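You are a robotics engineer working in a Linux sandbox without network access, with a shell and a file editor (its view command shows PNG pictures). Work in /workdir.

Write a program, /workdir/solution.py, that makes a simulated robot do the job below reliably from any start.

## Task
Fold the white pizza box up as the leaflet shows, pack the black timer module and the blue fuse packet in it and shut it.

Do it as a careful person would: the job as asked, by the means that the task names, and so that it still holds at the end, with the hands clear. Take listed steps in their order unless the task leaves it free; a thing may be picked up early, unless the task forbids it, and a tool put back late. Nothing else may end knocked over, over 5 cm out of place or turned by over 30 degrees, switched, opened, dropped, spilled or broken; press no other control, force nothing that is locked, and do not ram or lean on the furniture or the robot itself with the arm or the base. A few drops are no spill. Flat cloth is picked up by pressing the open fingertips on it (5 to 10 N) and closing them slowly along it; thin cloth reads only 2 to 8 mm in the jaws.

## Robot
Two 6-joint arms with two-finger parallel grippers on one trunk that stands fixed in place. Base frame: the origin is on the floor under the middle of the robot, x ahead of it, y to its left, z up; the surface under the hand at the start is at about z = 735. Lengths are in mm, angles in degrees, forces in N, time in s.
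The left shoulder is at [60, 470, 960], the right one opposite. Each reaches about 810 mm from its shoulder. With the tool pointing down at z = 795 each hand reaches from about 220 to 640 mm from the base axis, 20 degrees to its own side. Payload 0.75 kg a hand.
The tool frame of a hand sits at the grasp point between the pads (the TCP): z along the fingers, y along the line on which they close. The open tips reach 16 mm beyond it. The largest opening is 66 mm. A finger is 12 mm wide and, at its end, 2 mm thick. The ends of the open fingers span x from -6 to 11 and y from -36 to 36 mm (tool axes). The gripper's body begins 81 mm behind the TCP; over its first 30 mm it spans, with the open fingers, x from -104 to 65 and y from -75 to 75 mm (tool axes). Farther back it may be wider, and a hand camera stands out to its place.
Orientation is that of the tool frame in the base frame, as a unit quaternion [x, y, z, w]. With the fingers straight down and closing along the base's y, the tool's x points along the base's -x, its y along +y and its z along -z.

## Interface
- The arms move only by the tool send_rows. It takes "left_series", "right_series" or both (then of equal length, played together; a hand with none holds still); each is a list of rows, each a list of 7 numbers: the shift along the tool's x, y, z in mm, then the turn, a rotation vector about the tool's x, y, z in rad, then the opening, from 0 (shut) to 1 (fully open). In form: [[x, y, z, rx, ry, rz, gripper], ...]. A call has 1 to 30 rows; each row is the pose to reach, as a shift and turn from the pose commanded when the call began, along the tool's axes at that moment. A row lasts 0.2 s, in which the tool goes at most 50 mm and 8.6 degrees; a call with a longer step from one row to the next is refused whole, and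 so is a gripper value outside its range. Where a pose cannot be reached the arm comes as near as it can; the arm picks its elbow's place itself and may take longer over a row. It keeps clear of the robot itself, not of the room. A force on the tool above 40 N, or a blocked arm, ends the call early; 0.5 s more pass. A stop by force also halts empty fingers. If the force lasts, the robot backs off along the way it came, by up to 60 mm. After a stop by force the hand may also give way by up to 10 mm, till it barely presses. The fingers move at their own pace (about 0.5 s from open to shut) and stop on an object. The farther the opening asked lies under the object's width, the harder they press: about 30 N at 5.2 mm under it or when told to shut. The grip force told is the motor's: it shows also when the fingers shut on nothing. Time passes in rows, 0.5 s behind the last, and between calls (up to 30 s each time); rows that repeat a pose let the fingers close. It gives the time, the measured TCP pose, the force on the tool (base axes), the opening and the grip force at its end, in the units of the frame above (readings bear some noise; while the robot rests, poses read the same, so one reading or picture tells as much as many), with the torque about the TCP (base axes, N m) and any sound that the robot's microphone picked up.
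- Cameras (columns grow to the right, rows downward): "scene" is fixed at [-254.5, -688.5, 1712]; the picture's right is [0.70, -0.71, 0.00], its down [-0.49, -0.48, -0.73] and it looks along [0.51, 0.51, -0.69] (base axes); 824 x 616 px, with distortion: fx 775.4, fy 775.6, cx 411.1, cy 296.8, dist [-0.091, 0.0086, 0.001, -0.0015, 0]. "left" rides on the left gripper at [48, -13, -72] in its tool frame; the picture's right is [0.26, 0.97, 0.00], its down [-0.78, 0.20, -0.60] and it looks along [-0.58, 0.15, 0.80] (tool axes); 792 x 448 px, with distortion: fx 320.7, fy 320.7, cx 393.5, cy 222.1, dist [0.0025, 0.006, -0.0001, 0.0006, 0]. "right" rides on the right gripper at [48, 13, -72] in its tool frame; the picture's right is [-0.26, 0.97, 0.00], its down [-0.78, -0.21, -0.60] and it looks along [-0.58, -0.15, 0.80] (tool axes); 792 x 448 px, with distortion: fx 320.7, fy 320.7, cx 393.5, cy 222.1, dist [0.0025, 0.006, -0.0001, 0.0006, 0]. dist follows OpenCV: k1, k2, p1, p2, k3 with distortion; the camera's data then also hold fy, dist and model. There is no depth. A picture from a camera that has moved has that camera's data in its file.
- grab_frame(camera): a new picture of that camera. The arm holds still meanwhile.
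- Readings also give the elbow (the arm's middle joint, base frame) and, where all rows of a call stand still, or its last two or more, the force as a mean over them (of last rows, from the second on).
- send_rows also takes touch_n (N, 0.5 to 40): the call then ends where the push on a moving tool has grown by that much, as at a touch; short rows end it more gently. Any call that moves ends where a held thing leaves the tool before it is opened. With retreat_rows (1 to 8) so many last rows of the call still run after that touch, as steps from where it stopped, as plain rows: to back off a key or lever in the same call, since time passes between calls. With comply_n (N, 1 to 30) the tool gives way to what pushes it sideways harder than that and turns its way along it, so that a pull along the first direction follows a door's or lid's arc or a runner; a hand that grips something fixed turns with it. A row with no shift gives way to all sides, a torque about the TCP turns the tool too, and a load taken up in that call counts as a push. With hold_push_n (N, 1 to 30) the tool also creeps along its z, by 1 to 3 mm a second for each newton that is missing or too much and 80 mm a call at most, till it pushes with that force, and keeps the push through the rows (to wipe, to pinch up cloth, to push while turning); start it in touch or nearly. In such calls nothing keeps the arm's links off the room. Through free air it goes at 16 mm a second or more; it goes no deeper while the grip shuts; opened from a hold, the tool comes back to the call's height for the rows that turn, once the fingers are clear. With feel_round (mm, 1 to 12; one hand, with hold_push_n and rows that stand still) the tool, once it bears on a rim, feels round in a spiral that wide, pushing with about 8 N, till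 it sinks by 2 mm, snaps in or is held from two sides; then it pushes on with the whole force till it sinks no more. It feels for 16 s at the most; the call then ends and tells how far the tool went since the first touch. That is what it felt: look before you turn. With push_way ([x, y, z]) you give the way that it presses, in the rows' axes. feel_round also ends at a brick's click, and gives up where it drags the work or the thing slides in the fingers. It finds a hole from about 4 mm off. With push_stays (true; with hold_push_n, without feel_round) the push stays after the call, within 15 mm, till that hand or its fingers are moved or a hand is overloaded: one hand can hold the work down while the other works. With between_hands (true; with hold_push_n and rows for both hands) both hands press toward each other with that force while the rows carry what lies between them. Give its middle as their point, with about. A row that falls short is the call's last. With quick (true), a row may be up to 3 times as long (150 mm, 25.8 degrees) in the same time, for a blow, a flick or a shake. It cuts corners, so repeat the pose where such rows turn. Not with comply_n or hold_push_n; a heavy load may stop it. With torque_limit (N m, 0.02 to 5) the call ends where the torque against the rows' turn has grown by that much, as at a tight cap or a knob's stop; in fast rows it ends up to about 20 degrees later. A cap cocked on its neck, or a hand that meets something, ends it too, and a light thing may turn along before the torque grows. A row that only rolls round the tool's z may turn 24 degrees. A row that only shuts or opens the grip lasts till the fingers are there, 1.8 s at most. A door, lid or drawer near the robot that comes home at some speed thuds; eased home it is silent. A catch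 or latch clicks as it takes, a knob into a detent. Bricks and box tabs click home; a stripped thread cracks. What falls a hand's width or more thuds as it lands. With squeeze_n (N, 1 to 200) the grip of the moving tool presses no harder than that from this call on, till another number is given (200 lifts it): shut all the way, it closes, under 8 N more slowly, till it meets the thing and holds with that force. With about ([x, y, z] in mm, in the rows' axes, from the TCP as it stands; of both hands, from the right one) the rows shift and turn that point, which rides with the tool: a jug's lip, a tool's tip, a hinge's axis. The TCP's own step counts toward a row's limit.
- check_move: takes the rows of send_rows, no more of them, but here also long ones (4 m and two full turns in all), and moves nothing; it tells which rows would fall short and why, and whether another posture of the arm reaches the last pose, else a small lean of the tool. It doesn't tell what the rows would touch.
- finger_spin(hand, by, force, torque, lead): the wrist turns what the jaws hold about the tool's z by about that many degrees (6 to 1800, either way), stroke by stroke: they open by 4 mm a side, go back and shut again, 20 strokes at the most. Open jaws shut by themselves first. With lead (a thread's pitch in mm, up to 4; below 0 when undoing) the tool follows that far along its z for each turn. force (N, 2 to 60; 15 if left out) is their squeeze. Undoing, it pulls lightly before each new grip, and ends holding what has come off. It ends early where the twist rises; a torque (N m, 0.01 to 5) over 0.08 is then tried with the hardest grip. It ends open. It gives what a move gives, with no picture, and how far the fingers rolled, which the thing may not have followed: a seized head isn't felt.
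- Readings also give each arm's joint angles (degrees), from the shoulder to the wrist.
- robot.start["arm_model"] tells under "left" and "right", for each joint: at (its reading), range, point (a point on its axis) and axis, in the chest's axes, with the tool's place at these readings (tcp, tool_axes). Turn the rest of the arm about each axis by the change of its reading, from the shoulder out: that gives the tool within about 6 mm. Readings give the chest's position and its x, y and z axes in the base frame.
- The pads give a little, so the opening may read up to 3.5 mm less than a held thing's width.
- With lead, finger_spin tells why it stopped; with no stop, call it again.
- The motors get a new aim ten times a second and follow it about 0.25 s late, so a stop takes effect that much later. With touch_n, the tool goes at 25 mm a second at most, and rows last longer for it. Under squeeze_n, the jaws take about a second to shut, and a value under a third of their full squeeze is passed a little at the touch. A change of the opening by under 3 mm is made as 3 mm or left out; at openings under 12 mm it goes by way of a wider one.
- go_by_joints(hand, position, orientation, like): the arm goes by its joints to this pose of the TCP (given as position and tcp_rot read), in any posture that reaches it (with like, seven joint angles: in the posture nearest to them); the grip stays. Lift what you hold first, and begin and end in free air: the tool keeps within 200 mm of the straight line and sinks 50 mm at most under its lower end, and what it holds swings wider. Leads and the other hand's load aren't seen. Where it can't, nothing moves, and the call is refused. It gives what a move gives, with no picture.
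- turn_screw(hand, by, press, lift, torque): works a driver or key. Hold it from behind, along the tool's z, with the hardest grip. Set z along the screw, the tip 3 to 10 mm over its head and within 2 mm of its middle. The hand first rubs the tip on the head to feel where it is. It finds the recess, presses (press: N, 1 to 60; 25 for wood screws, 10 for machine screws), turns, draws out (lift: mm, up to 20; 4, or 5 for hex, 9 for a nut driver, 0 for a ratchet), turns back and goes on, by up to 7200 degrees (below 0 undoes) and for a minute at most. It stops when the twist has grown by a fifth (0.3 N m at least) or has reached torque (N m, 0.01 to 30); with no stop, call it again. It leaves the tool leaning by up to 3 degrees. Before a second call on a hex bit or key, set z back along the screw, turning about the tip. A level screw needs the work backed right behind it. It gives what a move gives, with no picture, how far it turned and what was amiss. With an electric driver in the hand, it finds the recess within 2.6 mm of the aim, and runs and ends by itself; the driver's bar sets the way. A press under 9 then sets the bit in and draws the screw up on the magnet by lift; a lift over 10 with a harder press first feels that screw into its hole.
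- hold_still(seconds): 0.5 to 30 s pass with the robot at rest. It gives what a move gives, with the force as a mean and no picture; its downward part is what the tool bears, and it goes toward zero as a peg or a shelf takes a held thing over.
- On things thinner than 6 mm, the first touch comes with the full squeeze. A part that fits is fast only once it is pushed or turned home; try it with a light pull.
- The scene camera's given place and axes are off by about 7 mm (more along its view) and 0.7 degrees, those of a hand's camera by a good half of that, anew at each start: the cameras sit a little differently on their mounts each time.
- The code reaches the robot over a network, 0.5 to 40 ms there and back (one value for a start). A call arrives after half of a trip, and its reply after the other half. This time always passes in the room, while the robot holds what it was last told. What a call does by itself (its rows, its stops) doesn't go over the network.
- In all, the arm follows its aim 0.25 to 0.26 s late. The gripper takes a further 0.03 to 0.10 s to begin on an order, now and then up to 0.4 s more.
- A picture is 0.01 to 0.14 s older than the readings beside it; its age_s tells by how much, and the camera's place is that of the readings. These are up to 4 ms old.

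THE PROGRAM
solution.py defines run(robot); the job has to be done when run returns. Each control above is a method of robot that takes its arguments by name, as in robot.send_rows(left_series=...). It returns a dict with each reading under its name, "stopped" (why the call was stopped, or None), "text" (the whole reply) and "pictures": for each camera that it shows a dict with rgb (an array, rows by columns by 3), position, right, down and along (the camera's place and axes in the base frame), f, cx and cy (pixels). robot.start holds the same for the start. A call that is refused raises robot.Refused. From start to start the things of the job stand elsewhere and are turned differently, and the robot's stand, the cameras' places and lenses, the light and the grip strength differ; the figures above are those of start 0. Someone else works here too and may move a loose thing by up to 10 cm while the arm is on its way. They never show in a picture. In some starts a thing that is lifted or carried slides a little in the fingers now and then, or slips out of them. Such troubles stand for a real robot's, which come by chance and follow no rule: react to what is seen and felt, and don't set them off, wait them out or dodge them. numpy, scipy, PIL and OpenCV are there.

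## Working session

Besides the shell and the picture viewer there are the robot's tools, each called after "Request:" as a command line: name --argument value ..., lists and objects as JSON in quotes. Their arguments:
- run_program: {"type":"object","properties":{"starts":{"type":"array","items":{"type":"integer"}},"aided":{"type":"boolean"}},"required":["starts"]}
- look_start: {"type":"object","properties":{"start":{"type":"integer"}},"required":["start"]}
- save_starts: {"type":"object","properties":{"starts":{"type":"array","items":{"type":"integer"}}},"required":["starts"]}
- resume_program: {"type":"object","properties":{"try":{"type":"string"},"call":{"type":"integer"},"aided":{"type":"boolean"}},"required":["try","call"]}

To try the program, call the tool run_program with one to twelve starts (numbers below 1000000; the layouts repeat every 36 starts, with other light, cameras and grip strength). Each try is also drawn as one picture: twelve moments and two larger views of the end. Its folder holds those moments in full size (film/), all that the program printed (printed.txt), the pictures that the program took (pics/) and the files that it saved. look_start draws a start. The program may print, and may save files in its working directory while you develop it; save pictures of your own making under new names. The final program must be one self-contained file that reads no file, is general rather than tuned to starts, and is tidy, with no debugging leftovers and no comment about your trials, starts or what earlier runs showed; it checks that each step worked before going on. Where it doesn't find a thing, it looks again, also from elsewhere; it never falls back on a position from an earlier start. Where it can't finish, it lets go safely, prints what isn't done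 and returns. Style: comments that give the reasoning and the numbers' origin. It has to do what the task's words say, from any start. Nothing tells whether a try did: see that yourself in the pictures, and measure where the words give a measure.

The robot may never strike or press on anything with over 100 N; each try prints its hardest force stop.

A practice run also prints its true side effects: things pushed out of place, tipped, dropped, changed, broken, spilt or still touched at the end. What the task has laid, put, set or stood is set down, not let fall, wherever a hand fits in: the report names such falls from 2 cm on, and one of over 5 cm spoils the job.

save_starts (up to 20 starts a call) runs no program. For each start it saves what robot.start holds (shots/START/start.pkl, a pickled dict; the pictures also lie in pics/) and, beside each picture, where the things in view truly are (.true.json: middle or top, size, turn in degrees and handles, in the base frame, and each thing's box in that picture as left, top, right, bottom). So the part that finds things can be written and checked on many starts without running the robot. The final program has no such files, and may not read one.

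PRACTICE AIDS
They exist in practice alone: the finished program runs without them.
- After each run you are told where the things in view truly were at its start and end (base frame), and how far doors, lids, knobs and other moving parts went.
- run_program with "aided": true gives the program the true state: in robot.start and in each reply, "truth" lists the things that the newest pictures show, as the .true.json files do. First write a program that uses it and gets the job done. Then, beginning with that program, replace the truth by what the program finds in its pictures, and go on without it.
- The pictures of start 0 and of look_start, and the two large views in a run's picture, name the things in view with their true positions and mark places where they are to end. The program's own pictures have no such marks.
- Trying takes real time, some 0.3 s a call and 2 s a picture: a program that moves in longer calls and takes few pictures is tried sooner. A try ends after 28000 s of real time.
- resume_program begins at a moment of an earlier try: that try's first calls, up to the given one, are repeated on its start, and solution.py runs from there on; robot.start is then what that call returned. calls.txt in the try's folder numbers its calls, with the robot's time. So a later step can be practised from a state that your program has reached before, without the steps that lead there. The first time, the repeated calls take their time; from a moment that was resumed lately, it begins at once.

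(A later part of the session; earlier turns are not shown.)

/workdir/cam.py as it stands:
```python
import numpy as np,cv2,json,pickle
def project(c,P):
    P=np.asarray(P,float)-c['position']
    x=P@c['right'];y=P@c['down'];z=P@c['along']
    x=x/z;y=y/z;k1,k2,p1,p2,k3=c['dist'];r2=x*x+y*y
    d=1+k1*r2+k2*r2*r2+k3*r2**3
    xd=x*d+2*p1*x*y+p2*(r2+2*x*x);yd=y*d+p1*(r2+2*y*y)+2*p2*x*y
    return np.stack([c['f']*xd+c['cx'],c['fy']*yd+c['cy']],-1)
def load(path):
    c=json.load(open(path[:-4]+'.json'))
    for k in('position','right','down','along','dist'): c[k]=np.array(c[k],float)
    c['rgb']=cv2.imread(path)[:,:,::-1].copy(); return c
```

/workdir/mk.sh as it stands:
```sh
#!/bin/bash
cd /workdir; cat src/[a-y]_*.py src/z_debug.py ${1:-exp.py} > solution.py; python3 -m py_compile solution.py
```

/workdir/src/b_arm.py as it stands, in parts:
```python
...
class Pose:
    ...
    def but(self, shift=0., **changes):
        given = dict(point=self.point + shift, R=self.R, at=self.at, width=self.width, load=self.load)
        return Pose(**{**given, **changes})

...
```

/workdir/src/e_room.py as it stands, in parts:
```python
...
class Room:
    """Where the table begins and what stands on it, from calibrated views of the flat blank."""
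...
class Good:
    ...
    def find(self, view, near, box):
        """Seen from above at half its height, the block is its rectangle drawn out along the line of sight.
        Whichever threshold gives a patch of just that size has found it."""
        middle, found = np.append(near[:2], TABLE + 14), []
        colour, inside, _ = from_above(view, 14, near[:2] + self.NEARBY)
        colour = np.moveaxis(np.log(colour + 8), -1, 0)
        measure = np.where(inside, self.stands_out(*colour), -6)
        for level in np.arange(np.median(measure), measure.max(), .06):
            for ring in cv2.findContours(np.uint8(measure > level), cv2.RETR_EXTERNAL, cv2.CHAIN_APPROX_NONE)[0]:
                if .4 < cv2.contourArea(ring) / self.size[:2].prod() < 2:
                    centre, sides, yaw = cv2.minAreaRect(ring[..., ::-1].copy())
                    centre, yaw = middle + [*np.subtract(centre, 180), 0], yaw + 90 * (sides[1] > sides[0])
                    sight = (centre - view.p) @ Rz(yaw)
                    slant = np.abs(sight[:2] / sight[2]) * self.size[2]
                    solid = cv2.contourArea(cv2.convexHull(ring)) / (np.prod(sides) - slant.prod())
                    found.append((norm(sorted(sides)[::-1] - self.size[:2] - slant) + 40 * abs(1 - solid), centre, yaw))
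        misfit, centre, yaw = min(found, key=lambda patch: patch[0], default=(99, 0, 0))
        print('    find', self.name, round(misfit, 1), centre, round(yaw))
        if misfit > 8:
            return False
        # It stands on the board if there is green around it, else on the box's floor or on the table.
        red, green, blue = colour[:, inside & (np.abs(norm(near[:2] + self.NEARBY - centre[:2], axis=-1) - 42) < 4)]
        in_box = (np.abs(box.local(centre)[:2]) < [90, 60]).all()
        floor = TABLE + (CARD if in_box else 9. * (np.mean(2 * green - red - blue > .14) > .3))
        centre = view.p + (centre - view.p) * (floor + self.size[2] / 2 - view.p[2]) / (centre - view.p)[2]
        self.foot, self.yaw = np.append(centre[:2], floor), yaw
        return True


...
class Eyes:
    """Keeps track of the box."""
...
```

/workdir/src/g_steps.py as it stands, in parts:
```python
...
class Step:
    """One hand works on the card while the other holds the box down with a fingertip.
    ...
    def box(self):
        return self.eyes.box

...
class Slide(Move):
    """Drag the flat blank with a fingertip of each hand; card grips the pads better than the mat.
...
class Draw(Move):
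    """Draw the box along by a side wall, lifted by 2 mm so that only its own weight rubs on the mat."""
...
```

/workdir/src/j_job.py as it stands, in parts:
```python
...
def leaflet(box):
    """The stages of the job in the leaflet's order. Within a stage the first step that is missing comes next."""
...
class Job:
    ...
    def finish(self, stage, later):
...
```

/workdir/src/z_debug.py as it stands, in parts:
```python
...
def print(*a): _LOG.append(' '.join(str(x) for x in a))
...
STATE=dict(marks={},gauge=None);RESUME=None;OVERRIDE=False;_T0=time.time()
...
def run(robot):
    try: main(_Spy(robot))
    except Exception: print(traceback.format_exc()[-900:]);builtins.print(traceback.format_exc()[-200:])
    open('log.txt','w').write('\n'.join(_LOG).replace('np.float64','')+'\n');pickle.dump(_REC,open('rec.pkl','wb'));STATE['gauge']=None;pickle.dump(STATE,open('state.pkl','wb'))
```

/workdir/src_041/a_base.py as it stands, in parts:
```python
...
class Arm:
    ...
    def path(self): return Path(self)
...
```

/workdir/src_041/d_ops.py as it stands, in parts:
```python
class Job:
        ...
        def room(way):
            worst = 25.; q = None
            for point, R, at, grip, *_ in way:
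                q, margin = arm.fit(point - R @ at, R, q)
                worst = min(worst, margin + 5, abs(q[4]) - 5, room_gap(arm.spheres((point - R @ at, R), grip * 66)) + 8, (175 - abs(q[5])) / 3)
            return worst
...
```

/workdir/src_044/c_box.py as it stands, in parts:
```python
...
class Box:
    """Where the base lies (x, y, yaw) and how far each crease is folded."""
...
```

```bash
cd /workdir && sed -i 's/if misfit > 8:/if misfit > 10:/' src/e_room.py && cat > tmp/t5.py <<'E'
import sys;sys.path.insert(0,'/workdir')
from lib import *
for n in sys.argv[1:]:
    f=f'tmp/room_{n}.pkl' if '_' not in n else glob.glob(f'runs/{n.split("_")[0]}_start{n.split("_")[1]}')[0]+'/state.pkl'
    st=pickle.load(open(f,'rb'));room=Room.__new__(Room);room.__dict__.update(st['room'])
    J=Job.__new__(Job);J.eyes=e=Eyes.__new__(Eyes);e.room=room;e.box=Box(st['place']);e.look=lambda *a:None;print('==',n,e.box.place,room.line,room.board);t=time.time()
    def sl(self,eyes): eyes.box=eyes.box.but(place=eyes.box.place+self.move)
    Slide.perform=Draw.perform=sl
    def pf(self,eyes,*a): eyes.box=eyes.box.but(self.result);self.packed=True
    Step.perform=pf
    L=leaflet(e.box)
    for i,stage in enumerate(L): J.finish(stage,sum(L[i+1:],[]))
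    print(time.time()-t)
E
python3 tmp/t5.py 33 17 | sed 's/np.float64//g' | cut -c1-130
```

```text
== 33 [402.   38.2  -3.9] [  0.  269.7] [ 400. -296.]
goal [360. -20. -80.] 20
slide [-42.  -58.2 -76.1] 5 (((-76, 83), -10, 32, 0), ((76, -85), 45, 20, 0)) left
STEP lift side- 20 ['right', (True, -1, 0), [((-110.5, 0), 60, 15, 90)]]
STEP lift side+ 16 ['left', (False, 1, 15), [((110.5, 0), 90, 15, 0)]]
STEP fold side- 11 ['left', (1, 0), [((20, 0), 180, 40, 90)]]
STEP fold side+ 4 ['right', (-1, 0), [((-40, 0), 330, 40, 0)]]
STEP ear front ear+ 10 ['right', (-1, 0, 0), [((-50, 130), 30, 27, 0)]]
STEP ear front ear- 6 ['left', (1, 0, 0), [((50, 130), 120, 27, 0)]]
STEP ear back ear- 13 ['left', (-1, 0, 0), [((50, -100), 180, 15, 90)]]
STEP ear back ear+ 6 ['right', (1, 0, 0), [((0, -100), 330, 27, 0)]]
STEP tip front 8 ['left', (-1, 1, -15), [((0, -88), 150, 15, 90)]]
goal [380. -20. -50.] 4
slide [20.  0. 30.] 21 ((-1, -1, 0),) left
STEP roll front 4 ['right', (20, 1, 30), [((0, 28), 0, 27, 0), (-72, 25, -1, 0)]]
goal [480. -40.  50.] 18
slide [40.  0. 70.] 6 ((-1, 1, -15),) left
slide [ 60. -20.  30.] 19 ((-1, -1, 0),) right
STEP tip flap 18 ['right', (-1, -1, 0), [((0, 238), 180, 27, 0)]]
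STEP fold flap 5 ['left', (1, 30), [((-40, 130), 0, 27, 0)]]
STEP lift wing- 17 ['left', (True, 1, 0), [((-105.9, 173), 60, 27, 90)]]
STEP lift wing+ 10 ['right', (False, -1, 30), [((105.9, 161), 270, 15, 0)]]
STEP fold wing+ 11 ['left', (1, 0), [((-45, 135), 30, 27, 90)]]
STEP fold wing- 6 ['right', (-1, 0), [((45, 135), 210, 40, 0)]]
goal [380. -40.  30.] 8
slide [-100.    0.  -20.] 19 ((-1, -1, 0),) right
STEP raise back 8 ['left', (1, 15), [((0, 15), 60, 27, 90)]]
STEP pack timer module 15 ['right', (0, -15), []]
STEP pack fuse packet 5 ['right', (0, -28), []]
STEP shut lid 10 ['left', (1, 15), [(1, -15)]]
26.192673921585083
== 17 [476.3  26.7  -2.2] [  0.  369.6] [ 530. -268.]
goal [440. -20. -80.] 10
slide [-16.3 -26.7 -57.8] 5 (((-76, 83), -80, 32, 0), ((70, -135), 45, 20, 0)) left
slide [-20. -20. -20.] 7 (((-113, 0), -80, 32, 0), ((113, 0), 45, 20, 0)) left
STEP lift side- 10 ['right', (True, -1, 0), [((-110.5, 0), 0, 27, -90)]]
STEP lift side+ 16 ['left', (False, 1, 0), [((110.5, -12), 120, 15, 0)]]
STEP fold side- 6 ['left', (1, 0), [((40, 0), 180, 27, 90)]]
STEP fold side+ 5 ['right', (-1, 0), [((-40, 0), 0, 40, 0)]]
goal [ 440.  100. -160.] 8
slide [  0. 120. -60.] 11 ((-1, -1, 15),) left
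slide [  0.  20. -10.] 16 ((1, 1, -15),) left
slide [  0. -20. -10.] 19 ((1, 1, -15),) left
STEP ear front ear+ 8 ['left', (1, 0, 0), [((0, 180), 210, 27, 0)]]
goal [440. -40. -30.] 9
slide [ 0. 20. 40.] 11 ((1, 1, -15),) left
slide [   0. -160.   90.] 11 ((-1, -1, 0),) left
STEP ear front ear- 9 ['right', (-1, 0, 0), [((0, 130), 0, 27, 0)]]
STEP ear back ear- 14 ['left', (-1, 0, 0), [((0, -100), 120, 27, 90)]]
goal [ 460.  -20. -100.] 4
slide [  0.   0. -50.] 10 ((-1, 1, 0),) left
slide [ 20.  20. -20.] 17 ((1, 1, -15),) right
STEP ear back ear+ 4 ['right', (1, 15, 135), [((-50, -100), 90, 27, 90)]]
STEP tip front 10 ['right', (1, 1, 0), [((0, -88), 30, 27, -90)]]
goal [440. -20. -60.] 0
slide [-20.   0.  40.] 11 ((1, 1, -15),) right
STEP roll front 0 ['right', (20, 1, 30), [((-20, 28), 0, 27, 0), (-72, 25, -1, 10)]]
goal [460. -80.  20.] 12
slide [  0. -20.  60.] 7 ((-1, -1, -15),) left
slide [ 20. -40.  20.] 19 ((-1, -1, 15),) right
STEP tip flap 12 ['right', (-1, 1, 30), [((0, 238), 240, 27, -90)]]
STEP fold flap 5 ['left', (1, 15), [((-40, 130), 30, 27, -90)]]
goal [540.   0.  90.] 18
slide [60. 60. 50.] 10 ((-1, -1, -15),) right
slide [ 0.  0. 10.] 9 ((-1, 1, -15),) right
slide [20. 20. 10.] 3 ((1, -1, 30),) left
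STEP lift wing- 18 ['left', (True, 1, 0), [((-105.9, 161), 300, 15, 0)]]
STEP lift wing+ 19 ['right', (False, -1, 0), [((105.9, 161), 240, 15, 0)]]
STEP fold wing+ 10 ['left', (1, 0), [((-45, 135), 0, 27, 90)]]
STEP fold wing- 4 ['right', (-1, 0), [((45, 135), 180, 40, 0)]]
goal [440. -20.  20.] 9
slide [  0.   0. -20.] 2 ((-1, 1, -15),) right
slide [-100.  -20.  -50.] 5 ((-1, -1, -15),) right
STEP raise back 9 ['left', (1, 0), [((0, 0), 30, 27, 90)]]
STEP pack timer module 6 ['right', (0, -15), []]
goal [440. -60. -50.] 8
slide [  0. -40. -70.] 5 ((-1, -1, 15),) right
STEP pack fuse packet 8 ['right', (90, -15), []]
goal [440. -20. -20.] 9
slide [ 0. 40. 30.] 10 ((-1, 1, 0),) left
STEP shut lid 9 ['left', (1, -15), [(1, 15)]]
35.557109355926514
```

```bash
cd /workdir && ./mk.sh
```

```text
(no output)
```

Request:
run_program --starts '[33,17,4,0,23,30]' --aided true

```text
start 33: the program ran to its end; ended at 850 s after 363 calls; force stops 0; side effects: none; picture: runs/046_start33/film.png
truly, at the start (base frame, mm): white pizza box middle [401.0, 39.0, 736.0], turned -3.0 degrees; black timer module middle [427.0, -329.0, 752.0], turned -172.0 degrees; white pizza box inside top [401.0, 41.0, 738.0], turned -3.0 degrees; blue fuse packet middle [416.0, -250.0, 752.0], turned -172.0 degrees; white pizza box left side middle [288.0, 46.0, 736.0], turned to 0.0 degrees (shut 90.0, open 0.0); white pizza box left back ear middle [293.0, 128.0, 736.0], turned to 0.0 degrees (shut 90.0, open 0.0); white pizza box back wall middle [405.0, 122.0, 736.0], turned to -0.0 degrees (shut 90.0, open 0.0); white pizza box front wall middle [396.0, -44.0, 736.0], turned to -0.0 degrees (shut 90.0, open 0.0); white pizza box left front ear middle [283.0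, -39.0, 736.0], turned to -0.0 degrees (shut 90.0, open 0.0); white pizza box wall top middle [394.0, -69.0, 736.0], turned to -0.0 degrees (shut 90.0, open 0.0); white pizza box inner wall middle [393.0, -93.0, 736.0], turned to 0.0 degrees (shut 90.0, open 0.0); white pizza box left lid wing middle [308.0, 209.0, 736.0], turned to 0.0 degrees (shut 90.0, open 0.0); white pizza box lid middle [410.0, 200.0, 736.0], turned to -0.0 degrees (shut 90.0, open 0.0); white pizza box right side middle [514.0, 32.0, 736.0], turned to 0.0 degrees (shut 90.0, open 0.0); small goods board middle [421.0, -284.0, 739.0], turned -172.0 degrees; white pizza box right back ear middle [518.0, 115.0, 736.0], turned to 0.0 degrees (shut 90.0, open 0.0)
truly, at the end (base frame, mm): white pizza box middle [399.0, 1.0, 736.0], turned -60.0 degrees; black timer module middle [427.0, -329.0, 752.0], turned -172.0 degrees; white pizza box inside top [401.0, 2.0, 738.0], turned -60.0 degrees; blue fuse packet middle [416.0, -250.0, 752.0], turned -172.0 degrees; white pizza box left side middle [353.0, 80.0, 758.0], turned to 89.3 degrees (shut 90.0, open 0.0); white pizza box left back ear middle [415.0, 89.0, 758.0], turned to 89.9 degrees (shut 90.0, open 0.0); white pizza box wall top middle [349.0, -29.0, 780.0], turned to 89.3 degrees (shut 90.0, open 0.0); white pizza box inner wall middle [352.0, -27.0, 758.0], turned to 89.7 degrees (shut 90.0, open 0.0); white pizza box front wall middle [346.0, -30.0, 758.0], turned to 89.3 degrees (shut 90.0, open 0.0); white pizza box left lid wing middle [489.0, 173.0, 737.0], turned to 1.3 degrees (shut 90.0, open 0.0); white pizza box right front ear middle [381.0, -84.0, 758.0], turned to 89.5 degrees (shut 90.0, open 0.0); white pizza box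 back wall middle [471.0, 43.0, 736.0], turned to 0.0 degrees (shut 90.0, open 0.0); white pizza box right side middle [446.0, -78.0, 758.0], turned to 89.3 degrees (shut 90.0, open 0.0); white pizza box right back ear middle [483.0, -28.0, 758.0], turned to 90.3 degrees (shut 90.0, open 0.0); white pizza box lid middle [538.0, 83.0, 737.0], turned to 0.0 degrees (shut 90.0, open 0.0); small goods board middle [421.0, -284.0, 739.0], turned -172.0 degrees
truly, parts that move: white pizza box left side turns from 90 (shut) to 0 (open) degrees: 0 at the start, 0 to 135.9 on the way, 89.3 at the end; white pizza box left back ear turns from 90 (shut) to 0 (open) degrees: 0 at the start, -3.4 to 151.7 on the way, 89.9 at the end; white pizza box back wall turns from 90 (shut) to 0 (open) degrees: -0 at the start, -4.9 to 13.5 on the way, 0 at the end; white pizza box front wall turns from 90 (shut) to 0 (open) degrees: -0 at the start, -0.5 to 92.6 on the way, 89.3 at the end; white pizza box left front ear turns from 90 (shut) to 0 (open) degrees: -0 at the start, -3.5 to 146.5 on the way, 89.5 at the end; white pizza box wall top turns from 90 (shut) to 0 (open) degrees: -0 at the start, -0.1 to 91 on the way, 89.3 at the end; white pizza box inner wall turns from 90 (shut) to 0 (open) degrees: 0 at the start, 0 to 120.1 on the way, 89.7 at the end; white pizza box left lid wing turns from 90 (shut) to 0 (open) degrees: 0 at the start, 0 to 9.1 on the way, 1.3 at the end
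        ~~~~~~~~^^^^^^^^^^^^^^^^^^^^^^^^^^^^^^^^
  File "solution.py", line 1958, in finish
    raise Trouble(f'this step did not work: {step}')
<run_path>.Trouble: this step did not work: roll front

start 17: the program ran to its end; ended at 1071 s after 497 calls; force stops 0; side effects: none; picture: runs/046_start17/film.png
truly, at the start (base frame, mm): white pizza box middle [475.0, 30.0, 736.0], turned -2.0 degrees; black timer module middle [545.0, -227.0, 752.0], turned -19.0 degrees; white pizza box inside top [475.0, 32.0, 738.0], turned -2.0 degrees; blue fuse packet middle [519.0, -303.0, 752.0], turned -19.0 degrees; white pizza box inner wall middle [472.0, -102.0, 736.0], turned to 0.0 degrees (shut 90.0, open 0.0); white pizza box left front ear middle [360.0, -52.0, 736.0], turned to -0.0 degrees (shut 90.0, open 0.0); small goods board middle [531.0, -270.0, 739.0], turned -19.0 degrees; white pizza box wall top middle [472.0, -78.0, 736.0], turned to -0.0 degrees (shut 90.0, open 0.0); white pizza box front wall middle [473.0, -53.0, 736.0], turned to -0.0 degrees (shut 90.0, open 0.0); white pizza box left back ear middle [365.0, 116.0, 736.0], turned to 0.0 degrees (shut 90.0, open 0.0); white pizza box left side middle [362.0, 33.0, 736.0], turned to 0.0 degrees (shut 90.0, open 0.0); white pizza box left lid wing middle [377.0, 197.0, 736.0], turned to 0.0 degrees (shut 90.0, open 0.0); white pizza box right front ear middle [586.0, -58.0, 736.0], turned to -0.0 degrees (shut 90.0, open 0.0); white pizza box back wall middle [478.0, 114.0, 736.0], turned to -0.0 degrees (shut 90.0, open 0.0); white pizza box lid middle [480.0, 191.0, 736.0], turned to -0.0 degrees (shut 90.0, open 0.0); white pizza box right side middle [589.0,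 27.0, 736.0], turned to 0.0 degrees (shut 90.0, open 0.0)
truly, at the end (base frame, mm): white pizza box middle [459.0, -18.0, 737.0], turned -60.0 degrees; black timer module middle [537.0, -236.0, 752.0], turned -14.0 degrees; white pizza box inside top [461.0, -17.0, 738.0], turned -60.0 degrees; blue fuse packet middle [517.0, -313.0, 752.0], turned -14.0 degrees; white pizza box inner wall middle [400.0, -53.0, 787.0], turned to 42.1 degrees (shut 90.0, open 0.0); white pizza box wall top middle [384.0, -62.0, 773.0], turned to 56.2 degrees (shut 90.0, open 0.0); white pizza box right front ear middle [442.0, -106.0, 761.0], turned to 86.9 degrees (shut 90.0, open 0.0); white pizza box front wall middle [394.0, -56.0, 753.0], turned to 51.0 degrees (shut 90.0, open 0.0); white pizza box right side middle [507.0, -99.0, 758.0], turned to 82.4 degrees (shut 90.0, open 0.0); white pizza box left front ear middle [373.0, 10.0, 762.0], turned to 86.4 degrees (shut 90.0, open 0.0); white pizza box right back ear middle [545.0, -49.0, 761.0], turned to 89.7 degrees (shut 90.0, open 0.0); white pizza box left side middle [411.0, 64.0, 758.0], turned to 81.6 degrees (shut 90.0, open 0.0); white pizza box left back ear middle [478.0, 75.0, 761.0], turned to 79.0 degrees (shut 90.0, open 0.0); small goods board middle [526.0, -280.0, 739.0], turned -14.0 degrees; white pizza box back wall middle [531.0, 24.0, 737.0], turned to -0.0 degrees (shut 90.0, open 0.0); white pizza box left lid wing middle [549.0, 154.0, 737.0], turned to 1.2 degrees (shut 90.0, open 0.0)
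truly, parts that move: white pizza box inner wall turns from 90 (shut) to 0 (open) degrees: 0 at the start, 0 to 73.3 on the way, 42.1 at the end; white pizza box left front ear turns from 90 (shut) to 0 (open) degrees: -0 at the start, -4.7 to 145.8 on the way, 86.4 at the end; white pizza box wall top turns from 90 (shut) to 0 (open) degrees: -0 at the start, -0.1 to 96.4 on the way, 56.2 at the end; white pizza box front wall turns from 90 (shut) to 0 (open) degrees: -0 at the start, -1.4 to 95.6 on the way, 51 at the end; white pizza box left back ear turns from 90 (shut) to 0 (open) degrees: 0 at the start, -4.7 to 152.9 on the way, 79 at the end; white pizza box left side turns from 90 (shut) to 0 (open) degrees: 0 at the start, 0 to 136.6 on the way, 81.6 at the end; white pizza box left lid wing turns from 90 (shut) to 0 (open) degrees: 0 at the start, 0 to 9.4 on the way, 1.2 at the end; white pizza box right front ear turns from 90 (shut) to 0 (open) degrees: -0 at the start, -7.6 to 146.7 on the way, 86.9 at the end
        ~~~~~~~~^^^^^^^^^^^^^^^^^^^^^^^^^^^^^^^^
  File "solution.py", line 1958, in finish
    raise Trouble(f'this step did not work: {step}')
<run_path>.Trouble: this step did not work: roll front

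start 4: the program ran to its end; ended at 900 s after 420 calls; force stops 1, the hardest at 44 N; side effects: none; picture: runs/046_start4/film.png
truly, at the start (base frame, mm): white pizza box middle [447.0, 57.0, 736.0], turned 179.0 degrees; black timer module middle [353.0, -288.0, 752.0], turned 92.0 degrees; white pizza box inside top [447.0, 55.0, 738.0], turned 179.0 degrees; blue fuse packet middle [433.0, -285.0, 752.0], turned 92.0 degrees; white pizza box right front ear middle [336.0, 144.0, 736.0], turned to -0.0 degrees (shut 90.0, open 0.0); white pizza box right side middle [334.0, 58.0, 736.0], turned to 0.0 degrees (shut 90.0, open 0.0); small goods board middle [398.0, -286.0, 739.0], turned 92.0 degrees; white pizza box front wall middle [449.0, 140.0, 736.0], turned to -0.0 degrees (shut 90.0, open 0.0); white pizza box right back ear middle [333.0, -24.0, 736.0], turned to 0.0 degrees (shut 90.0, open 0.0); white pizza box wall top middle [449.0, 165.0, 736.0], turned to -0.0 degrees (shut 90.0, open 0.0); white pizza box inner wall middle [449.0, 189.0, 736.0], turned to 0.0 degrees (shut 90.0, open 0.0); yellow towel middle [609.0, -437.0, 759.0], its own corners [[627.0, -353.0, 738.0], [683.0, -443.0, 740.0], [641.0, -587.0, 748.0], [632.0, -372.0, 775.0]], 24% lying open; white pizza box back wall middle [446.0, -27.0, 736.0], turned to -0.0 degrees (shut 90.0, open 0.0); white pizza box lid flap middle [444.0, -178.0, 736.0], turned to 0.0 degrees (shut 90.0, open 0.0); white pizza box right lid wing middle [342.0, -105.0, 736.0], turned to 0.0 degrees (shut 90.0, open 0.0); white pizza box left front ear middle [562.0, 140.0, 736.0], turned to -0.0 degrees (shut 90.0, open 0.0)
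truly, at the end (base frame, mm): white pizza box middle [393.0, -9.0, 737.0], turned -22.0 degrees; black timer module middle [353.0, -288.0, 752.0], turned 92.0 degrees; white pizza box inside top [394.0, -7.0, 738.0], turned -22.0 degrees; blue fuse packet middle [433.0, -285.0, 752.0], turned 92.0 degrees; white pizza box left back ear middle [344.0, 75.0, 766.0], turned to 89.8 degrees (shut 90.0, open 0.0); white pizza box inner wall middle [344.0, -130.0, 753.0], turned to -0.0 degrees (shut 90.0, open 0.0); white pizza box right front ear middle [435.0, -95.0, 764.0], turned to 78.5 degrees (shut 90.0, open 0.0); white pizza box wall top middle [353.0, -108.0, 748.0], turned to 0.0 degrees (shut 90.0, open 0.0); white pizza box left front ear middle [298.0, -40.0, 767.0], turned to 74.2 degrees (shut 90.0, open 0.0); white pizza box front wall middle [362.0, -85.0, 742.0], turned to 13.8 degrees (shut 90.0, open 0.0); white pizza box left side middle [301.0, 29.0, 756.0], turned to 66.1 degrees (shut 90.0, open 0.0); white pizza box left lid wing middle [361.0, 182.0, 737.0], turned to 1.2 degrees (shut 90.0, open 0.0); white pizza box right side middle [483.0, -46.0, 758.0], turned to 75.7 degrees (shut 90.0, open 0.0); white pizza box back wall middle [425.0, 68.0, 737.0], turned to -0.0 degrees (shut 90.0, open 0.0); small goods board middle [398.0, -286.0, 739.0], turned 92.0 degrees; white pizza box right back ear middle [483.0, 17.0, 763.0], turned to 90.1 degrees (shut 90.0, open 0.0)
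truly, parts that move: white pizza box right front ear turns from 90 (shut) to 0 (open) degrees: -0 at the start, -6.3 to 145.1 on the way, 78.5 at the end; white pizza box right side turns from 90 (shut) to 0 (open) degrees: 0 at the start, 0 to 136.9 on the way, 75.7 at the end; white pizza box front wall turns from 90 (shut) to 0 (open) degrees: -0 at the start, -0.4 to 95 on the way, 13.8 at the end; white pizza box right back ear turns from 90 (shut) to 0 (open) degrees: 0 at the start, -6.2 to 153.4 on the way, 90.1 at the end; white pizza box wall top turns from 90 (shut) to 0 (open) degrees: -0 at the start, -3 to 7.2 on the way, 0 at the end; white pizza box inner wall turns from 90 (shut) to 0 (open) degrees: 0 at the start, -2.5 to 5.6 on the way, -0 at the end; white pizza box back wall turns from 90 (shut) to 0 (open) degrees: -0 at the start, -0.4 to 13.8 on the way, -0 at the end; white pizza box lid flap turns from 90 (shut) to 0 (open) degrees: 0 at the start, 0 to 0.2 on the way, 0.2 at the end
        ~~~~~~~~^^^^^^^^^^^^^^^^^^^^^^^^^^^^^^^^
  File "solution.py", line 1958, in finish
    raise Trouble(f'this step did not work: {step}')
<run_path>.Trouble: this step did not work: roll front

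start 0: the program ran to its end; ended at 132 s after 61 calls; force stops 0; side effects: none; picture: runs/046_start0/film.png
truly, at the start (base frame, mm): white pizza box middle [403.0, -40.0, 736.0], turned -6.0 degrees; black timer module middle [387.0, -299.0, 752.0], turned -108.0 degrees; white pizza box inside top [403.0, -38.0, 738.0], turned -6.0 degrees; white pizza box left back ear middle [300.0, 55.0, 736.0], turned to 0.0 degrees (shut 90.0, open 0.0); white pizza box back wall middle [413.0, 43.0, 736.0], turned to -0.0 degrees (shut 90.0, open 0.0); white pizza box left lid wing middle [320.0, 135.0, 736.0], turned to 0.0 degrees (shut 90.0, open 0.0); white pizza box left side middle [291.0, -27.0, 736.0], turned to 0.0 degrees (shut 90.0, open 0.0); white pizza box lid middle [421.0, 121.0, 736.0], turned to -0.0 degrees (shut 90.0, open 0.0); small goods board middle [345.0, -284.0, 739.0], turned -108.0 degrees; white pizza box lid flap middle [430.0, 194.0, 736.0], turned to 0.0 degrees (shut 90.0, open 0.0); white pizza box left front ear middle [281.0, -112.0, 736.0], turned to -0.0 degrees (shut 90.0, open 0.0); white pizza box front wall middle [394.0, -122.0, 736.0], turned to -0.0 degrees (shut 90.0, open 0.0); white pizza box right back ear middle [525.0, 30.0, 736.0], turned to 0.0 degrees (shut 90.0, open 0.0); yellow towel middle [559.0, -437.0, 759.0], its own corners [[577.0, -353.0, 738.0], [633.0, -443.0, 740.0], [591.0, -587.0, 748.0], [582.0, -372.0, 775.0]], 24% lying open; white pizza box right lid wing middle [524.0, 112.0, 736.0], turned to 0.0 degrees (shut 90.0, open 0.0); white pizza box right side middle [516.0, -52.0, 736.0], turned to 0.0 degrees (shut 90.0, open 0.0)
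truly, at the end (base frame, mm): white pizza box middle [371.0, 96.0, 737.0], turned -53.0 degrees; black timer module middle [387.0, -299.0, 752.0], turned -108.0 degrees; white pizza box inside top [373.0, 97.0, 738.0], turned -53.0 degrees; white pizza box left front ear middle [235.0, 134.0, 737.0], turned to 0.0 degrees (shut 90.0, open 0.0); white pizza box left side middle [303.0, 186.0, 737.0], turned to 0.0 degrees (shut 90.0, open 0.0); white pizza box front wall middle [305.0, 46.0, 737.0], turned to -0.0 degrees (shut 90.0, open 0.0); white pizza box wall top middle [285.0, 31.0, 737.0], turned to 0.2 degrees (shut 90.0, open 0.0); white pizza box inner wall middle [266.0, 16.0, 737.0], turned to -0.0 degrees (shut 90.0, open 0.0); white pizza box left back ear middle [369.0, 236.0, 737.0], turned to 0.0 degrees (shut 90.0, open 0.0); white pizza box back wall middle [438.0, 146.0, 737.0], turned to -0.0 degrees (shut 90.0, open 0.0); white pizza box right front ear middle [372.0, -46.0, 737.0], turned to 0.0 degrees (shut 90.0, open 0.0); white pizza box right side middle [440.0, 5.0, 737.0], turned to 0.0 degrees (shut 90.0, open 0.0); small goods board middle [345.0, -284.0, 739.0], turned -108.0 degrees; white pizza box left lid wing middle [440.0, 277.0, 737.0], turned to 0.0 degrees (shut 90.0, open 0.0); white pizza box lid middle [500.0, 193.0, 737.0], turned to 0.0 degrees (shut 90.0, open 0.0); white pizza box right back ear middle [505.0, 56.0, 737.0], turned to 0.0 degrees (shut 90.0, open 0.0)
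truly, parts that move: white pizza box left back ear turns from 90 (shut) to 0 (open) degrees: 0 at the start, 0 to 0 on the way, 0 at the end; white pizza box back wall turns from 90 (shut) to 0 (open) degrees: -0 at the start, -0 to -0 on the way, -0 at the end; white pizza box left lid wing turns from 90 (shut) to 0 (open) degrees: 0 at the start, 0 to 0 on the way, 0 at the end; white pizza box left side turns from 90 (shut) to 0 (open) degrees: 0 at the start, 0 to 0 on the way, 0 at the end; white pizza box lid turns from 90 (shut) to 0 (open) degrees: -0 at the start, -0 to -0 on the way, 0 at the end; white pizza box lid flap turns from 90 (shut) to 0 (open) degrees: 0 at the start, 0 to 0 on the way, -0 at the end; white pizza box left front ear turns from 90 (shut) to 0 (open) degrees: -0 at the start, -0 to -0 on the way, 0 at the end; white pizza box front wall turns from 90 (shut) to 0 (open) degrees: -0 at the start, -0 to -0 on the way, -0 at the end
        ~~~~~~~~^^^^^^^^^^^^^^^^^^^^^^^^^^^^^^^^
  File "solution.py", line 1958, in finish
    raise Trouble(f'this step did not work: {step}')
<run_path>.Trouble: this step did not work: lift side-

start 23: the program ran to its end; ended at 855 s after 376 calls; force stops 0; side effects: none; picture: runs/046_start23/film.png
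truly, at the start (base frame, mm): white pizza box middle [312.0, 29.0, 736.0], turned -6.0 degrees; black timer module middle [283.0, -278.0, 752.0], turned 109.0 degrees; white pizza box inside top [312.0, 31.0, 738.0], turned -6.0 degrees; blue fuse packet middle [359.0, -251.0, 752.0], turned 109.0 degrees; white pizza box right side middle [424.0, 17.0, 736.0], turned to 0.0 degrees (shut 90.0, open 0.0); white pizza box back wall middle [320.0, 112.0, 736.0], turned to -0.0 degrees (shut 90.0, open 0.0); white pizza box front wall middle [303.0, -54.0, 736.0], turned to -0.0 degrees (shut 90.0, open 0.0); small goods board middle [326.0, -263.0, 739.0], turned 109.0 degrees; white pizza box right back ear middle [433.0, 100.0, 736.0], turned to 0.0 degrees (shut 90.0, open 0.0); white pizza box right front ear middle [416.0, -68.0, 736.0], turned to -0.0 degrees (shut 90.0, open 0.0); white pizza box wall top middle [301.0, -79.0, 736.0], turned to -0.0 degrees (shut 90.0, open 0.0); white pizza box inner wall middle [298.0, -103.0, 736.0], turned to 0.0 degrees (shut 90.0, open 0.0); yellow towel middle [559.0, -387.0, 759.0], its own corners [[577.0, -303.0, 738.0], [633.0, -393.0, 740.0], [591.0, -537.0, 748.0], [582.0, -322.0, 775.0]], 24% lying open; white pizza box left side middle [199.0, 40.0, 736.0], turned to -0.0 degrees (shut 90.0, open 0.0); white pizza box lid middle [328.0, 189.0, 736.0], turned to -0.0 degrees (shut 90.0, open 0.0); white pizza box left back ear middle [208.0, 122.0, 736.0], turned to 0.0 degrees (shut 90.0, open 0.0)
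truly, at the end (base frame, mm): white pizza box middle [379.0, 43.0, 736.0], turned -128.0 degrees; black timer module middle [283.0, -278.0, 752.0], turned 109.0 degrees; white pizza box inside top [381.0, 42.0, 738.0], turned -128.0 degrees; blue fuse packet middle [359.0, -251.0, 752.0], turned 109.0 degrees; white pizza box wall top middle [333.0, 80.0, 780.0], turned to 89.5 degrees (shut 90.0, open 0.0); white pizza box front wall middle [331.0, 82.0, 758.0], turned to 89.3 degrees (shut 90.0, open 0.0); white pizza box inner wall middle [336.0, 77.0, 758.0], turned to 89.5 degrees (shut 90.0, open 0.0); white pizza box left side middle [436.0, 115.0, 758.0], turned to 89.4 degrees (shut 90.0, open 0.0); white pizza box right side middle [322.0, -29.0, 758.0], turned to 89.4 degrees (shut 90.0, open 0.0); white pizza box left back ear middle [467.0, 60.0, 758.0], turned to 90.6 degrees (shut 90.0, open 0.0); white pizza box right back ear middle [383.0, -46.0, 758.0], turned to 90.4 degrees (shut 90.0, open 0.0); white pizza box back wall middle [444.0, -9.0, 736.0], turned to 0.0 degrees (shut 90.0, open 0.0); small goods board middle [326.0, -263.0, 739.0], turned 109.0 degrees; white pizza box right lid wing middle [443.0, -139.0, 737.0], turned to 0.6 degrees (shut 90.0, open 0.0); white pizza box lid middle [505.0, -57.0, 737.0], turned to -0.0 degrees (shut 90.0, open 0.0); white pizza box left lid wing middle [572.0, 21.0, 737.0], turned to 1.2 degrees (shut 90.0, open 0.0)
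truly, parts that move: white pizza box right side turns from 90 (shut) to 0 (open) degrees: 0 at the start, 0 to 135.3 on the way, 89.4 at the end; white pizza box back wall turns from 90 (shut) to 0 (open) degrees: -0 at the start, -2.5 to 12 on the way, 0 at the end; white pizza box front wall turns from 90 (shut) to 0 (open) degrees: -0 at the start, -0.1 to 93.1 on the way, 89.3 at the end; white pizza box right back ear turns from 90 (shut) to 0 (open) degrees: 0 at the start, -2.2 to 152.6 on the way, 90.4 at the end; white pizza box right front ear turns from 90 (shut) to 0 (open) degrees: -0 at the start, -2.2 to 145.8 on the way, 89.5 at the end; white pizza box wall top turns from 90 (shut) to 0 (open) degrees: -0 at the start, -0.1 to 91.2 on the way, 89.5 at the end; white pizza box inner wall turns from 90 (shut) to 0 (open) degrees: 0 at the start, 0 to 120.8 on the way, 89.5 at the end; white pizza box left side turns from 90 (shut) to 0 (open) degrees: -0 at the start, -0 to 136.5 on the way, 89.4 at the end
        ~~~~~~~~^^^^^^^^^^^^^^^^^^^^^^^^^^^^^^^^
  File "solution.py", line 1958, in finish
    raise Trouble(f'this step did not work: {step}')
<run_path>.Trouble: this step did not work: roll front

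start 30: the program ran to its end; ended at 912 s after 403 calls; force stops 1, the hardest at 40 N; side effects: none; picture: runs/046_start30/film.png
truly, at the start (base frame, mm): white pizza box middle [446.0, -4.0, 736.0], turned 38.0 degrees; black timer module middle [353.0, -299.0, 752.0], turned 153.0 degrees; white pizza box inside top [445.0, -2.0, 738.0], turned 38.0 degrees; blue fuse packet middle [390.0, -228.0, 752.0], turned 153.0 degrees; white pizza box lid middle [348.0, 124.0, 736.0], turned to -0.0 degrees (shut 90.0, open 0.0); white pizza box back wall middle [396.0, 62.0, 736.0], turned to -0.0 degrees (shut 90.0, open 0.0); white pizza box left lid wing middle [265.0, 64.0, 736.0], turned to 0.0 degrees (shut 90.0, open 0.0); white pizza box left back ear middle [307.0, -7.0, 736.0], turned to 0.0 degrees (shut 90.0, open 0.0); small goods board middle [374.0, -259.0, 739.0], turned 153.0 degrees; white pizza box lid flap middle [303.0, 183.0, 736.0], turned to -0.0 degrees (shut 90.0, open 0.0); white pizza box right lid wing middle [428.0, 189.0, 736.0], turned to 0.0 degrees (shut 90.0, open 0.0); white pizza box right back ear middle [486.0, 131.0, 736.0], turned to 0.0 degrees (shut 90.0, open 0.0); white pizza box left side middle [357.0, -73.0, 736.0], turned to 0.0 degrees (shut 90.0, open 0.0); white pizza box right side middle [536.0, 65.0, 736.0], turned to 0.0 degrees (shut 90.0, open 0.0); white pizza box left front ear middle [409.0, -140.0, 736.0], turned to -0.0 degrees (shut 90.0, open 0.0); white pizza box front wall middle [497.0, -70.0, 736.0], turned to -0.0 degrees (shut 90.0, open 0.0)
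truly, at the end (base frame, mm): white pizza box middle [406.0, 18.0, 737.0], turned -120.0 degrees; black timer module middle [350.0, -308.0, 752.0], turned 157.0 degrees; white pizza box inside top [408.0, 17.0, 738.0], turned -120.0 degrees; blue fuse packet middle [381.0, -235.0, 752.0], turned 157.0 degrees; white pizza box inner wall middle [349.0, 51.0, 789.0], turned to 32.1 degrees (shut 90.0, open 0.0); white pizza box wall top middle [332.0, 61.0, 775.0], turned to 60.4 degrees (shut 90.0, open 0.0); white pizza box left front ear middle [388.0, 106.0, 761.0], turned to 87.0 degrees (shut 90.0, open 0.0); white pizza box front wall middle [342.0, 55.0, 754.0], turned to 54.2 degrees (shut 90.0, open 0.0); white pizza box left side middle [453.0, 100.0, 758.0], turned to 82.8 degrees (shut 90.0, open 0.0); white pizza box right front ear middle [320.0, -11.0, 762.0], turned to 86.1 degrees (shut 90.0, open 0.0); white pizza box left back ear middle [492.0, 49.0, 761.0], turned to 89.2 degrees (shut 90.0, open 0.0); white pizza box right back ear middle [421.0, -73.0, 762.0], turned to 89.7 degrees (shut 90.0, open 0.0); white pizza box right side middle [359.0, -64.0, 758.0], turned to 80.2 degrees (shut 90.0, open 0.0); white pizza box back wall middle [478.0, -24.0, 737.0], turned to -0.0 degrees (shut 90.0, open 0.0); white pizza box right lid wing middle [497.0, -153.0, 737.0], turned to 1.3 degrees (shut 90.0, open 0.0); small goods board middle [367.0, -267.0, 739.0], turned 157.0 degrees
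truly, parts that move: white pizza box lid turns from 90 (shut) to 0 (open) degrees: -0 at the start, -1.2 to 0.8 on the way, 0 at the end; white pizza box back wall turns from 90 (shut) to 0 (open) degrees: -0 at the start, -1.6 to 13.5 on the way, -0 at the end; white pizza box left lid wing turns from 90 (shut) to 0 (open) degrees: 0 at the start, 0 to 9.1 on the way, 1.3 at the end; white pizza box left back ear turns from 90 (shut) to 0 (open) degrees: 0 at the start, -8.6 to 151.6 on the way, 89.2 at the end; white pizza box lid flap turns from 90 (shut) to 0 (open) degrees: -0 at the start, -0.1 to 0.1 on the way, 0.1 at the end; white pizza box right lid wing turns from 90 (shut) to 0 (open) degrees: 0 at the start, 0 to 1.4 on the way, 1.3 at the end; white pizza box right back ear turns from 90 (shut) to 0 (open) degrees: 0 at the start, -1.7 to 152.7 on the way, 89.7 at the end; white pizza box left side turns from 90 (shut) to 0 (open) degrees: 0 at the start, 0 to 138.3 on the way, 82.8 at the end
        ~~~~~~~~^^^^^^^^^^^^^^^^^^^^^^^^^^^^^^^^
  File "solution.py", line 1958, in finish
    raise Trouble(f'this step did not work: {step}')
<run_path>.Trouble: this step did not work: roll front
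```

```bash
cd /workdir; cat > sl.sh <<'E'
#!/bin/bash
# sl.sh RUN START [sed range]: short log
grep -v "glance\|dragged\|^  File\|^    [~a-zA-Z]*[(~]\|^Traceback\|^misfit\|^ *~\|^    raise\|^    STATE\|^    try" /workdir/runs/$1_start$2/log.txt | sed -E 's/ off \[[^]]*\]//; s/ [0-9]+\/[0-9]+ [0-9.]+s//; s/\(the readings.*//; s/ +/ /g; s/, /,/g' | sed -n "${3:-1,\$}p" | cut -c1-150
E
chmod +x sl.sh; for s in 0 33; do echo == $s; ./sl.sh 046 $s; done
```

```text
== 0
 look 51 |[406.5 -37.7 -6.8] 
goal [ 380. 80. -140.] 10
slide [-46. 158.5 -53.3] 12 (((-58,236),-80,20,0),((76,-85),45,20,0)) left
 look 59 |[375.4 97.8 -53.2] 
STEP lift side- -47 ['right',(True,1,0),[((-110.5,0),300,27,-90)]]
goal [ 380. 80. -140.] 10
STEP lift side- -47 ['right',(True,1,0),[((-110.5,0),300,27,-90)]]
goal [ 380. 80. -140.] 10
STEP lift side- -47 ['right',(True,1,0),[((-110.5,0),300,27,-90)]]
goal [ 380. 80. -140.] 10
STEP lift side- -47 ['right',(True,1,0),[((-110.5,0),300,27,-90)]]
goal [ 380. 80. -140.] 10
STEP lift side- -47 ['right',(True,1,0),[((-110.5,0),300,27,-90)]]
goal [ 380. 80. -140.] 10
<run_path>.Trouble: this step did not work: lift side-

== 33
 look 49 |[401.7 38.5 -3.9] 
goal [360. -20. -80.] 20
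slide [-41.8 -57.8 -76.1] 5 (((-76,83),-10,32,0),((76,-85),45,20,0)) left
 look 58 |[382.7 -30.4 -62.4] 
slide [-23.2 11.4 -17.7] 9 (((-76,83),-80,32,0),((76,-85),10,20,0)) left
 look 67 |[374.5 -28.5 -71.6] 
STEP lift side- 12 ['right',(True,-1,0),[((-110.5,0),60,27,90)]]
 look 84 si-=15 |[377.9 -30. -70.5] in+3 
STEP lift side+ 17 ['left',(False,1,15),[((110.5,0),120,15,0)]]
 look 94 si-=20 si+=14 |[380.4 -28.2 -69.9] in+3 
STEP fold side- 7 ['left',(1,0),[((40,0),150,40,90)]]
 look 109 si-=80 si+=14 |[381. -28.2 -69.9] 
STEP fold side+ 3 ['right',(-1,0),[((-40,0),330,40,0)]]
 look 120 si-=80 si+=83 |[381.5 -28.4 -70. ] 
-- stage 0 done,robot 281 s,real 290 s
STEP ear front ear+ 7 ['right',(1,15,135),[((-50,130),30,27,0)]]
 look 133 si-=80 si+=83 fe+=86 |[381.1 -29.4 -70.7] 
goal [380. -60. -80.] 9
slide [ -1.5 -30.2 -9.3] 18 ((1,1,0),) right
 look 143 si-=80 si+=83 fe+=86 |[376.2 -57.6 -79.3] 
STEP ear front ear- 9 ['left',(1,0,0),[((50,130),120,27,-90)]]
 look 158 si-=80 fe-=87 si+=83 fe+=86 |[376.5 -56.7 -79.6] 
-- stage 1 done,robot 386 s,real 429 s
STEP ear back ear- 8 ['left',(-1,15,45),[((50,-100),240,15,0)]]
 look 170 si-=77 fe-=87 be-=90 si+=83 fe+=86 |[377.4 -56. -79.7] in+3 
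STEP ear back ear+ 8 ['right',(1,0,0),[((0,-100),0,27,-90)]]
 look 182 si-=77 fe-=87 be-=90 si+=83 fe+=86 be+=90 |[377.7 -56.8 -79.6] in+3 
-- stage 2 done,robot 457 s,real 531 s
STEP tip front 12 ['left',(-1,-1,0),[((0,-88),120,15,90)]]
 look 197 fr=18 si-=77 fe-=86 be-=90 si+=83 fe+=85 be+=90 |[376.2 -56.4 -79.9] 
goal [420. -20. -60.] 2
slide [43.8 36.7 19.9] 18 ((-1,-1,0),) left
 look 207 fr=18 si-=76 fe-=86 be-=90 si+=83 fe+=85 be+=90 |[420.1 -20.1 -60.4] 
STEP roll front 2 ['right',(20,1,30),[((-20,28),0,27,-90),(-72,25,-1,10)]]
 [key] 229 heard click,click
 look 234 fr=89 to=81 in=98 si-=89 fe-=90 be-=90 si+=89 fe+=90 be+=90 |[424.4 -17.9 -60.7] fr+45 to-59 in-96 fe--11 fe+-20 BAD
goal [400. 0. -60.] 1
slide [-25.6 18.7 0.8] 13 ((1,1,-15),) right
 look 246 fr=89 to=81 in=98 si-=89 fe-=90 be-=90 si+=89 fe+=90 be+=90 |[402.6 0.8 -60.3] fr+46 to-58 in-95 fe--11 fe+-14 BAD
STEP roll front 1 ['right',(20,-1,-30),[((0,28),330,27,-90),(-72,25,1,10)]]
 look 269 fr=89 to=81 in=98 si-=89 fe-=90 be-=90 si+=89 fe+=90 be+=90 |[402.5 0.7 -61.5] to+7 in-104 fe-+19 fe++10 BAD
STEP roll front 5 ['right',(20,1,15),[((-20,28),0,27,90),(-72,25,1,-10)]]
 look 296 fr=89 to=86 in=93 si-=89 fe-=90 be-=90 si+=89 fe+=90 be+=90 |[402.8 -0.1 -61.8] to+3 in-99 fe-+19 fe++10 BAD
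goal [400. 0. -60.] 6
STEP roll front 3 ['right',(20,1,15),[((-20,28),0,27,-90),(-72,25,-1,10)]]
 look 321 fr=89 to=89 in=90 si-=89 fe-=90 be-=90 si+=89 fe+=90 be+=90 |[402.5 -1.1 -62.2] in-96 fe-+19 fe++10 BAD
goal [400. 0. -60.] 6
STEP roll front 2 ['right',(20,1,30),[((0,28),0,27,-90),(-72,25,-1,0)]]
 look 348 fr=89 to=89 in=90 si-=89 fe-=90 be-=90 si+=89 fe+=90 be+=90 |[403.2 -2.1 -62.8] to+4 in-97 fe-+19 fe++11 BAD
goal [400. 0. -60.] 6
slide [-3.7 2.7 2.7] 17 ((-1,-1,0),) left
 look 361 fr=89 to=89 in=90 si-=89 fe-=90 be-=90 si+=89 fe+=90 be+=90 |[399.8 0.4 -60. ] to+5 in-96 fe-+19 fe++11 BAD
<run_path>.Trouble: this step did not work: roll front
```

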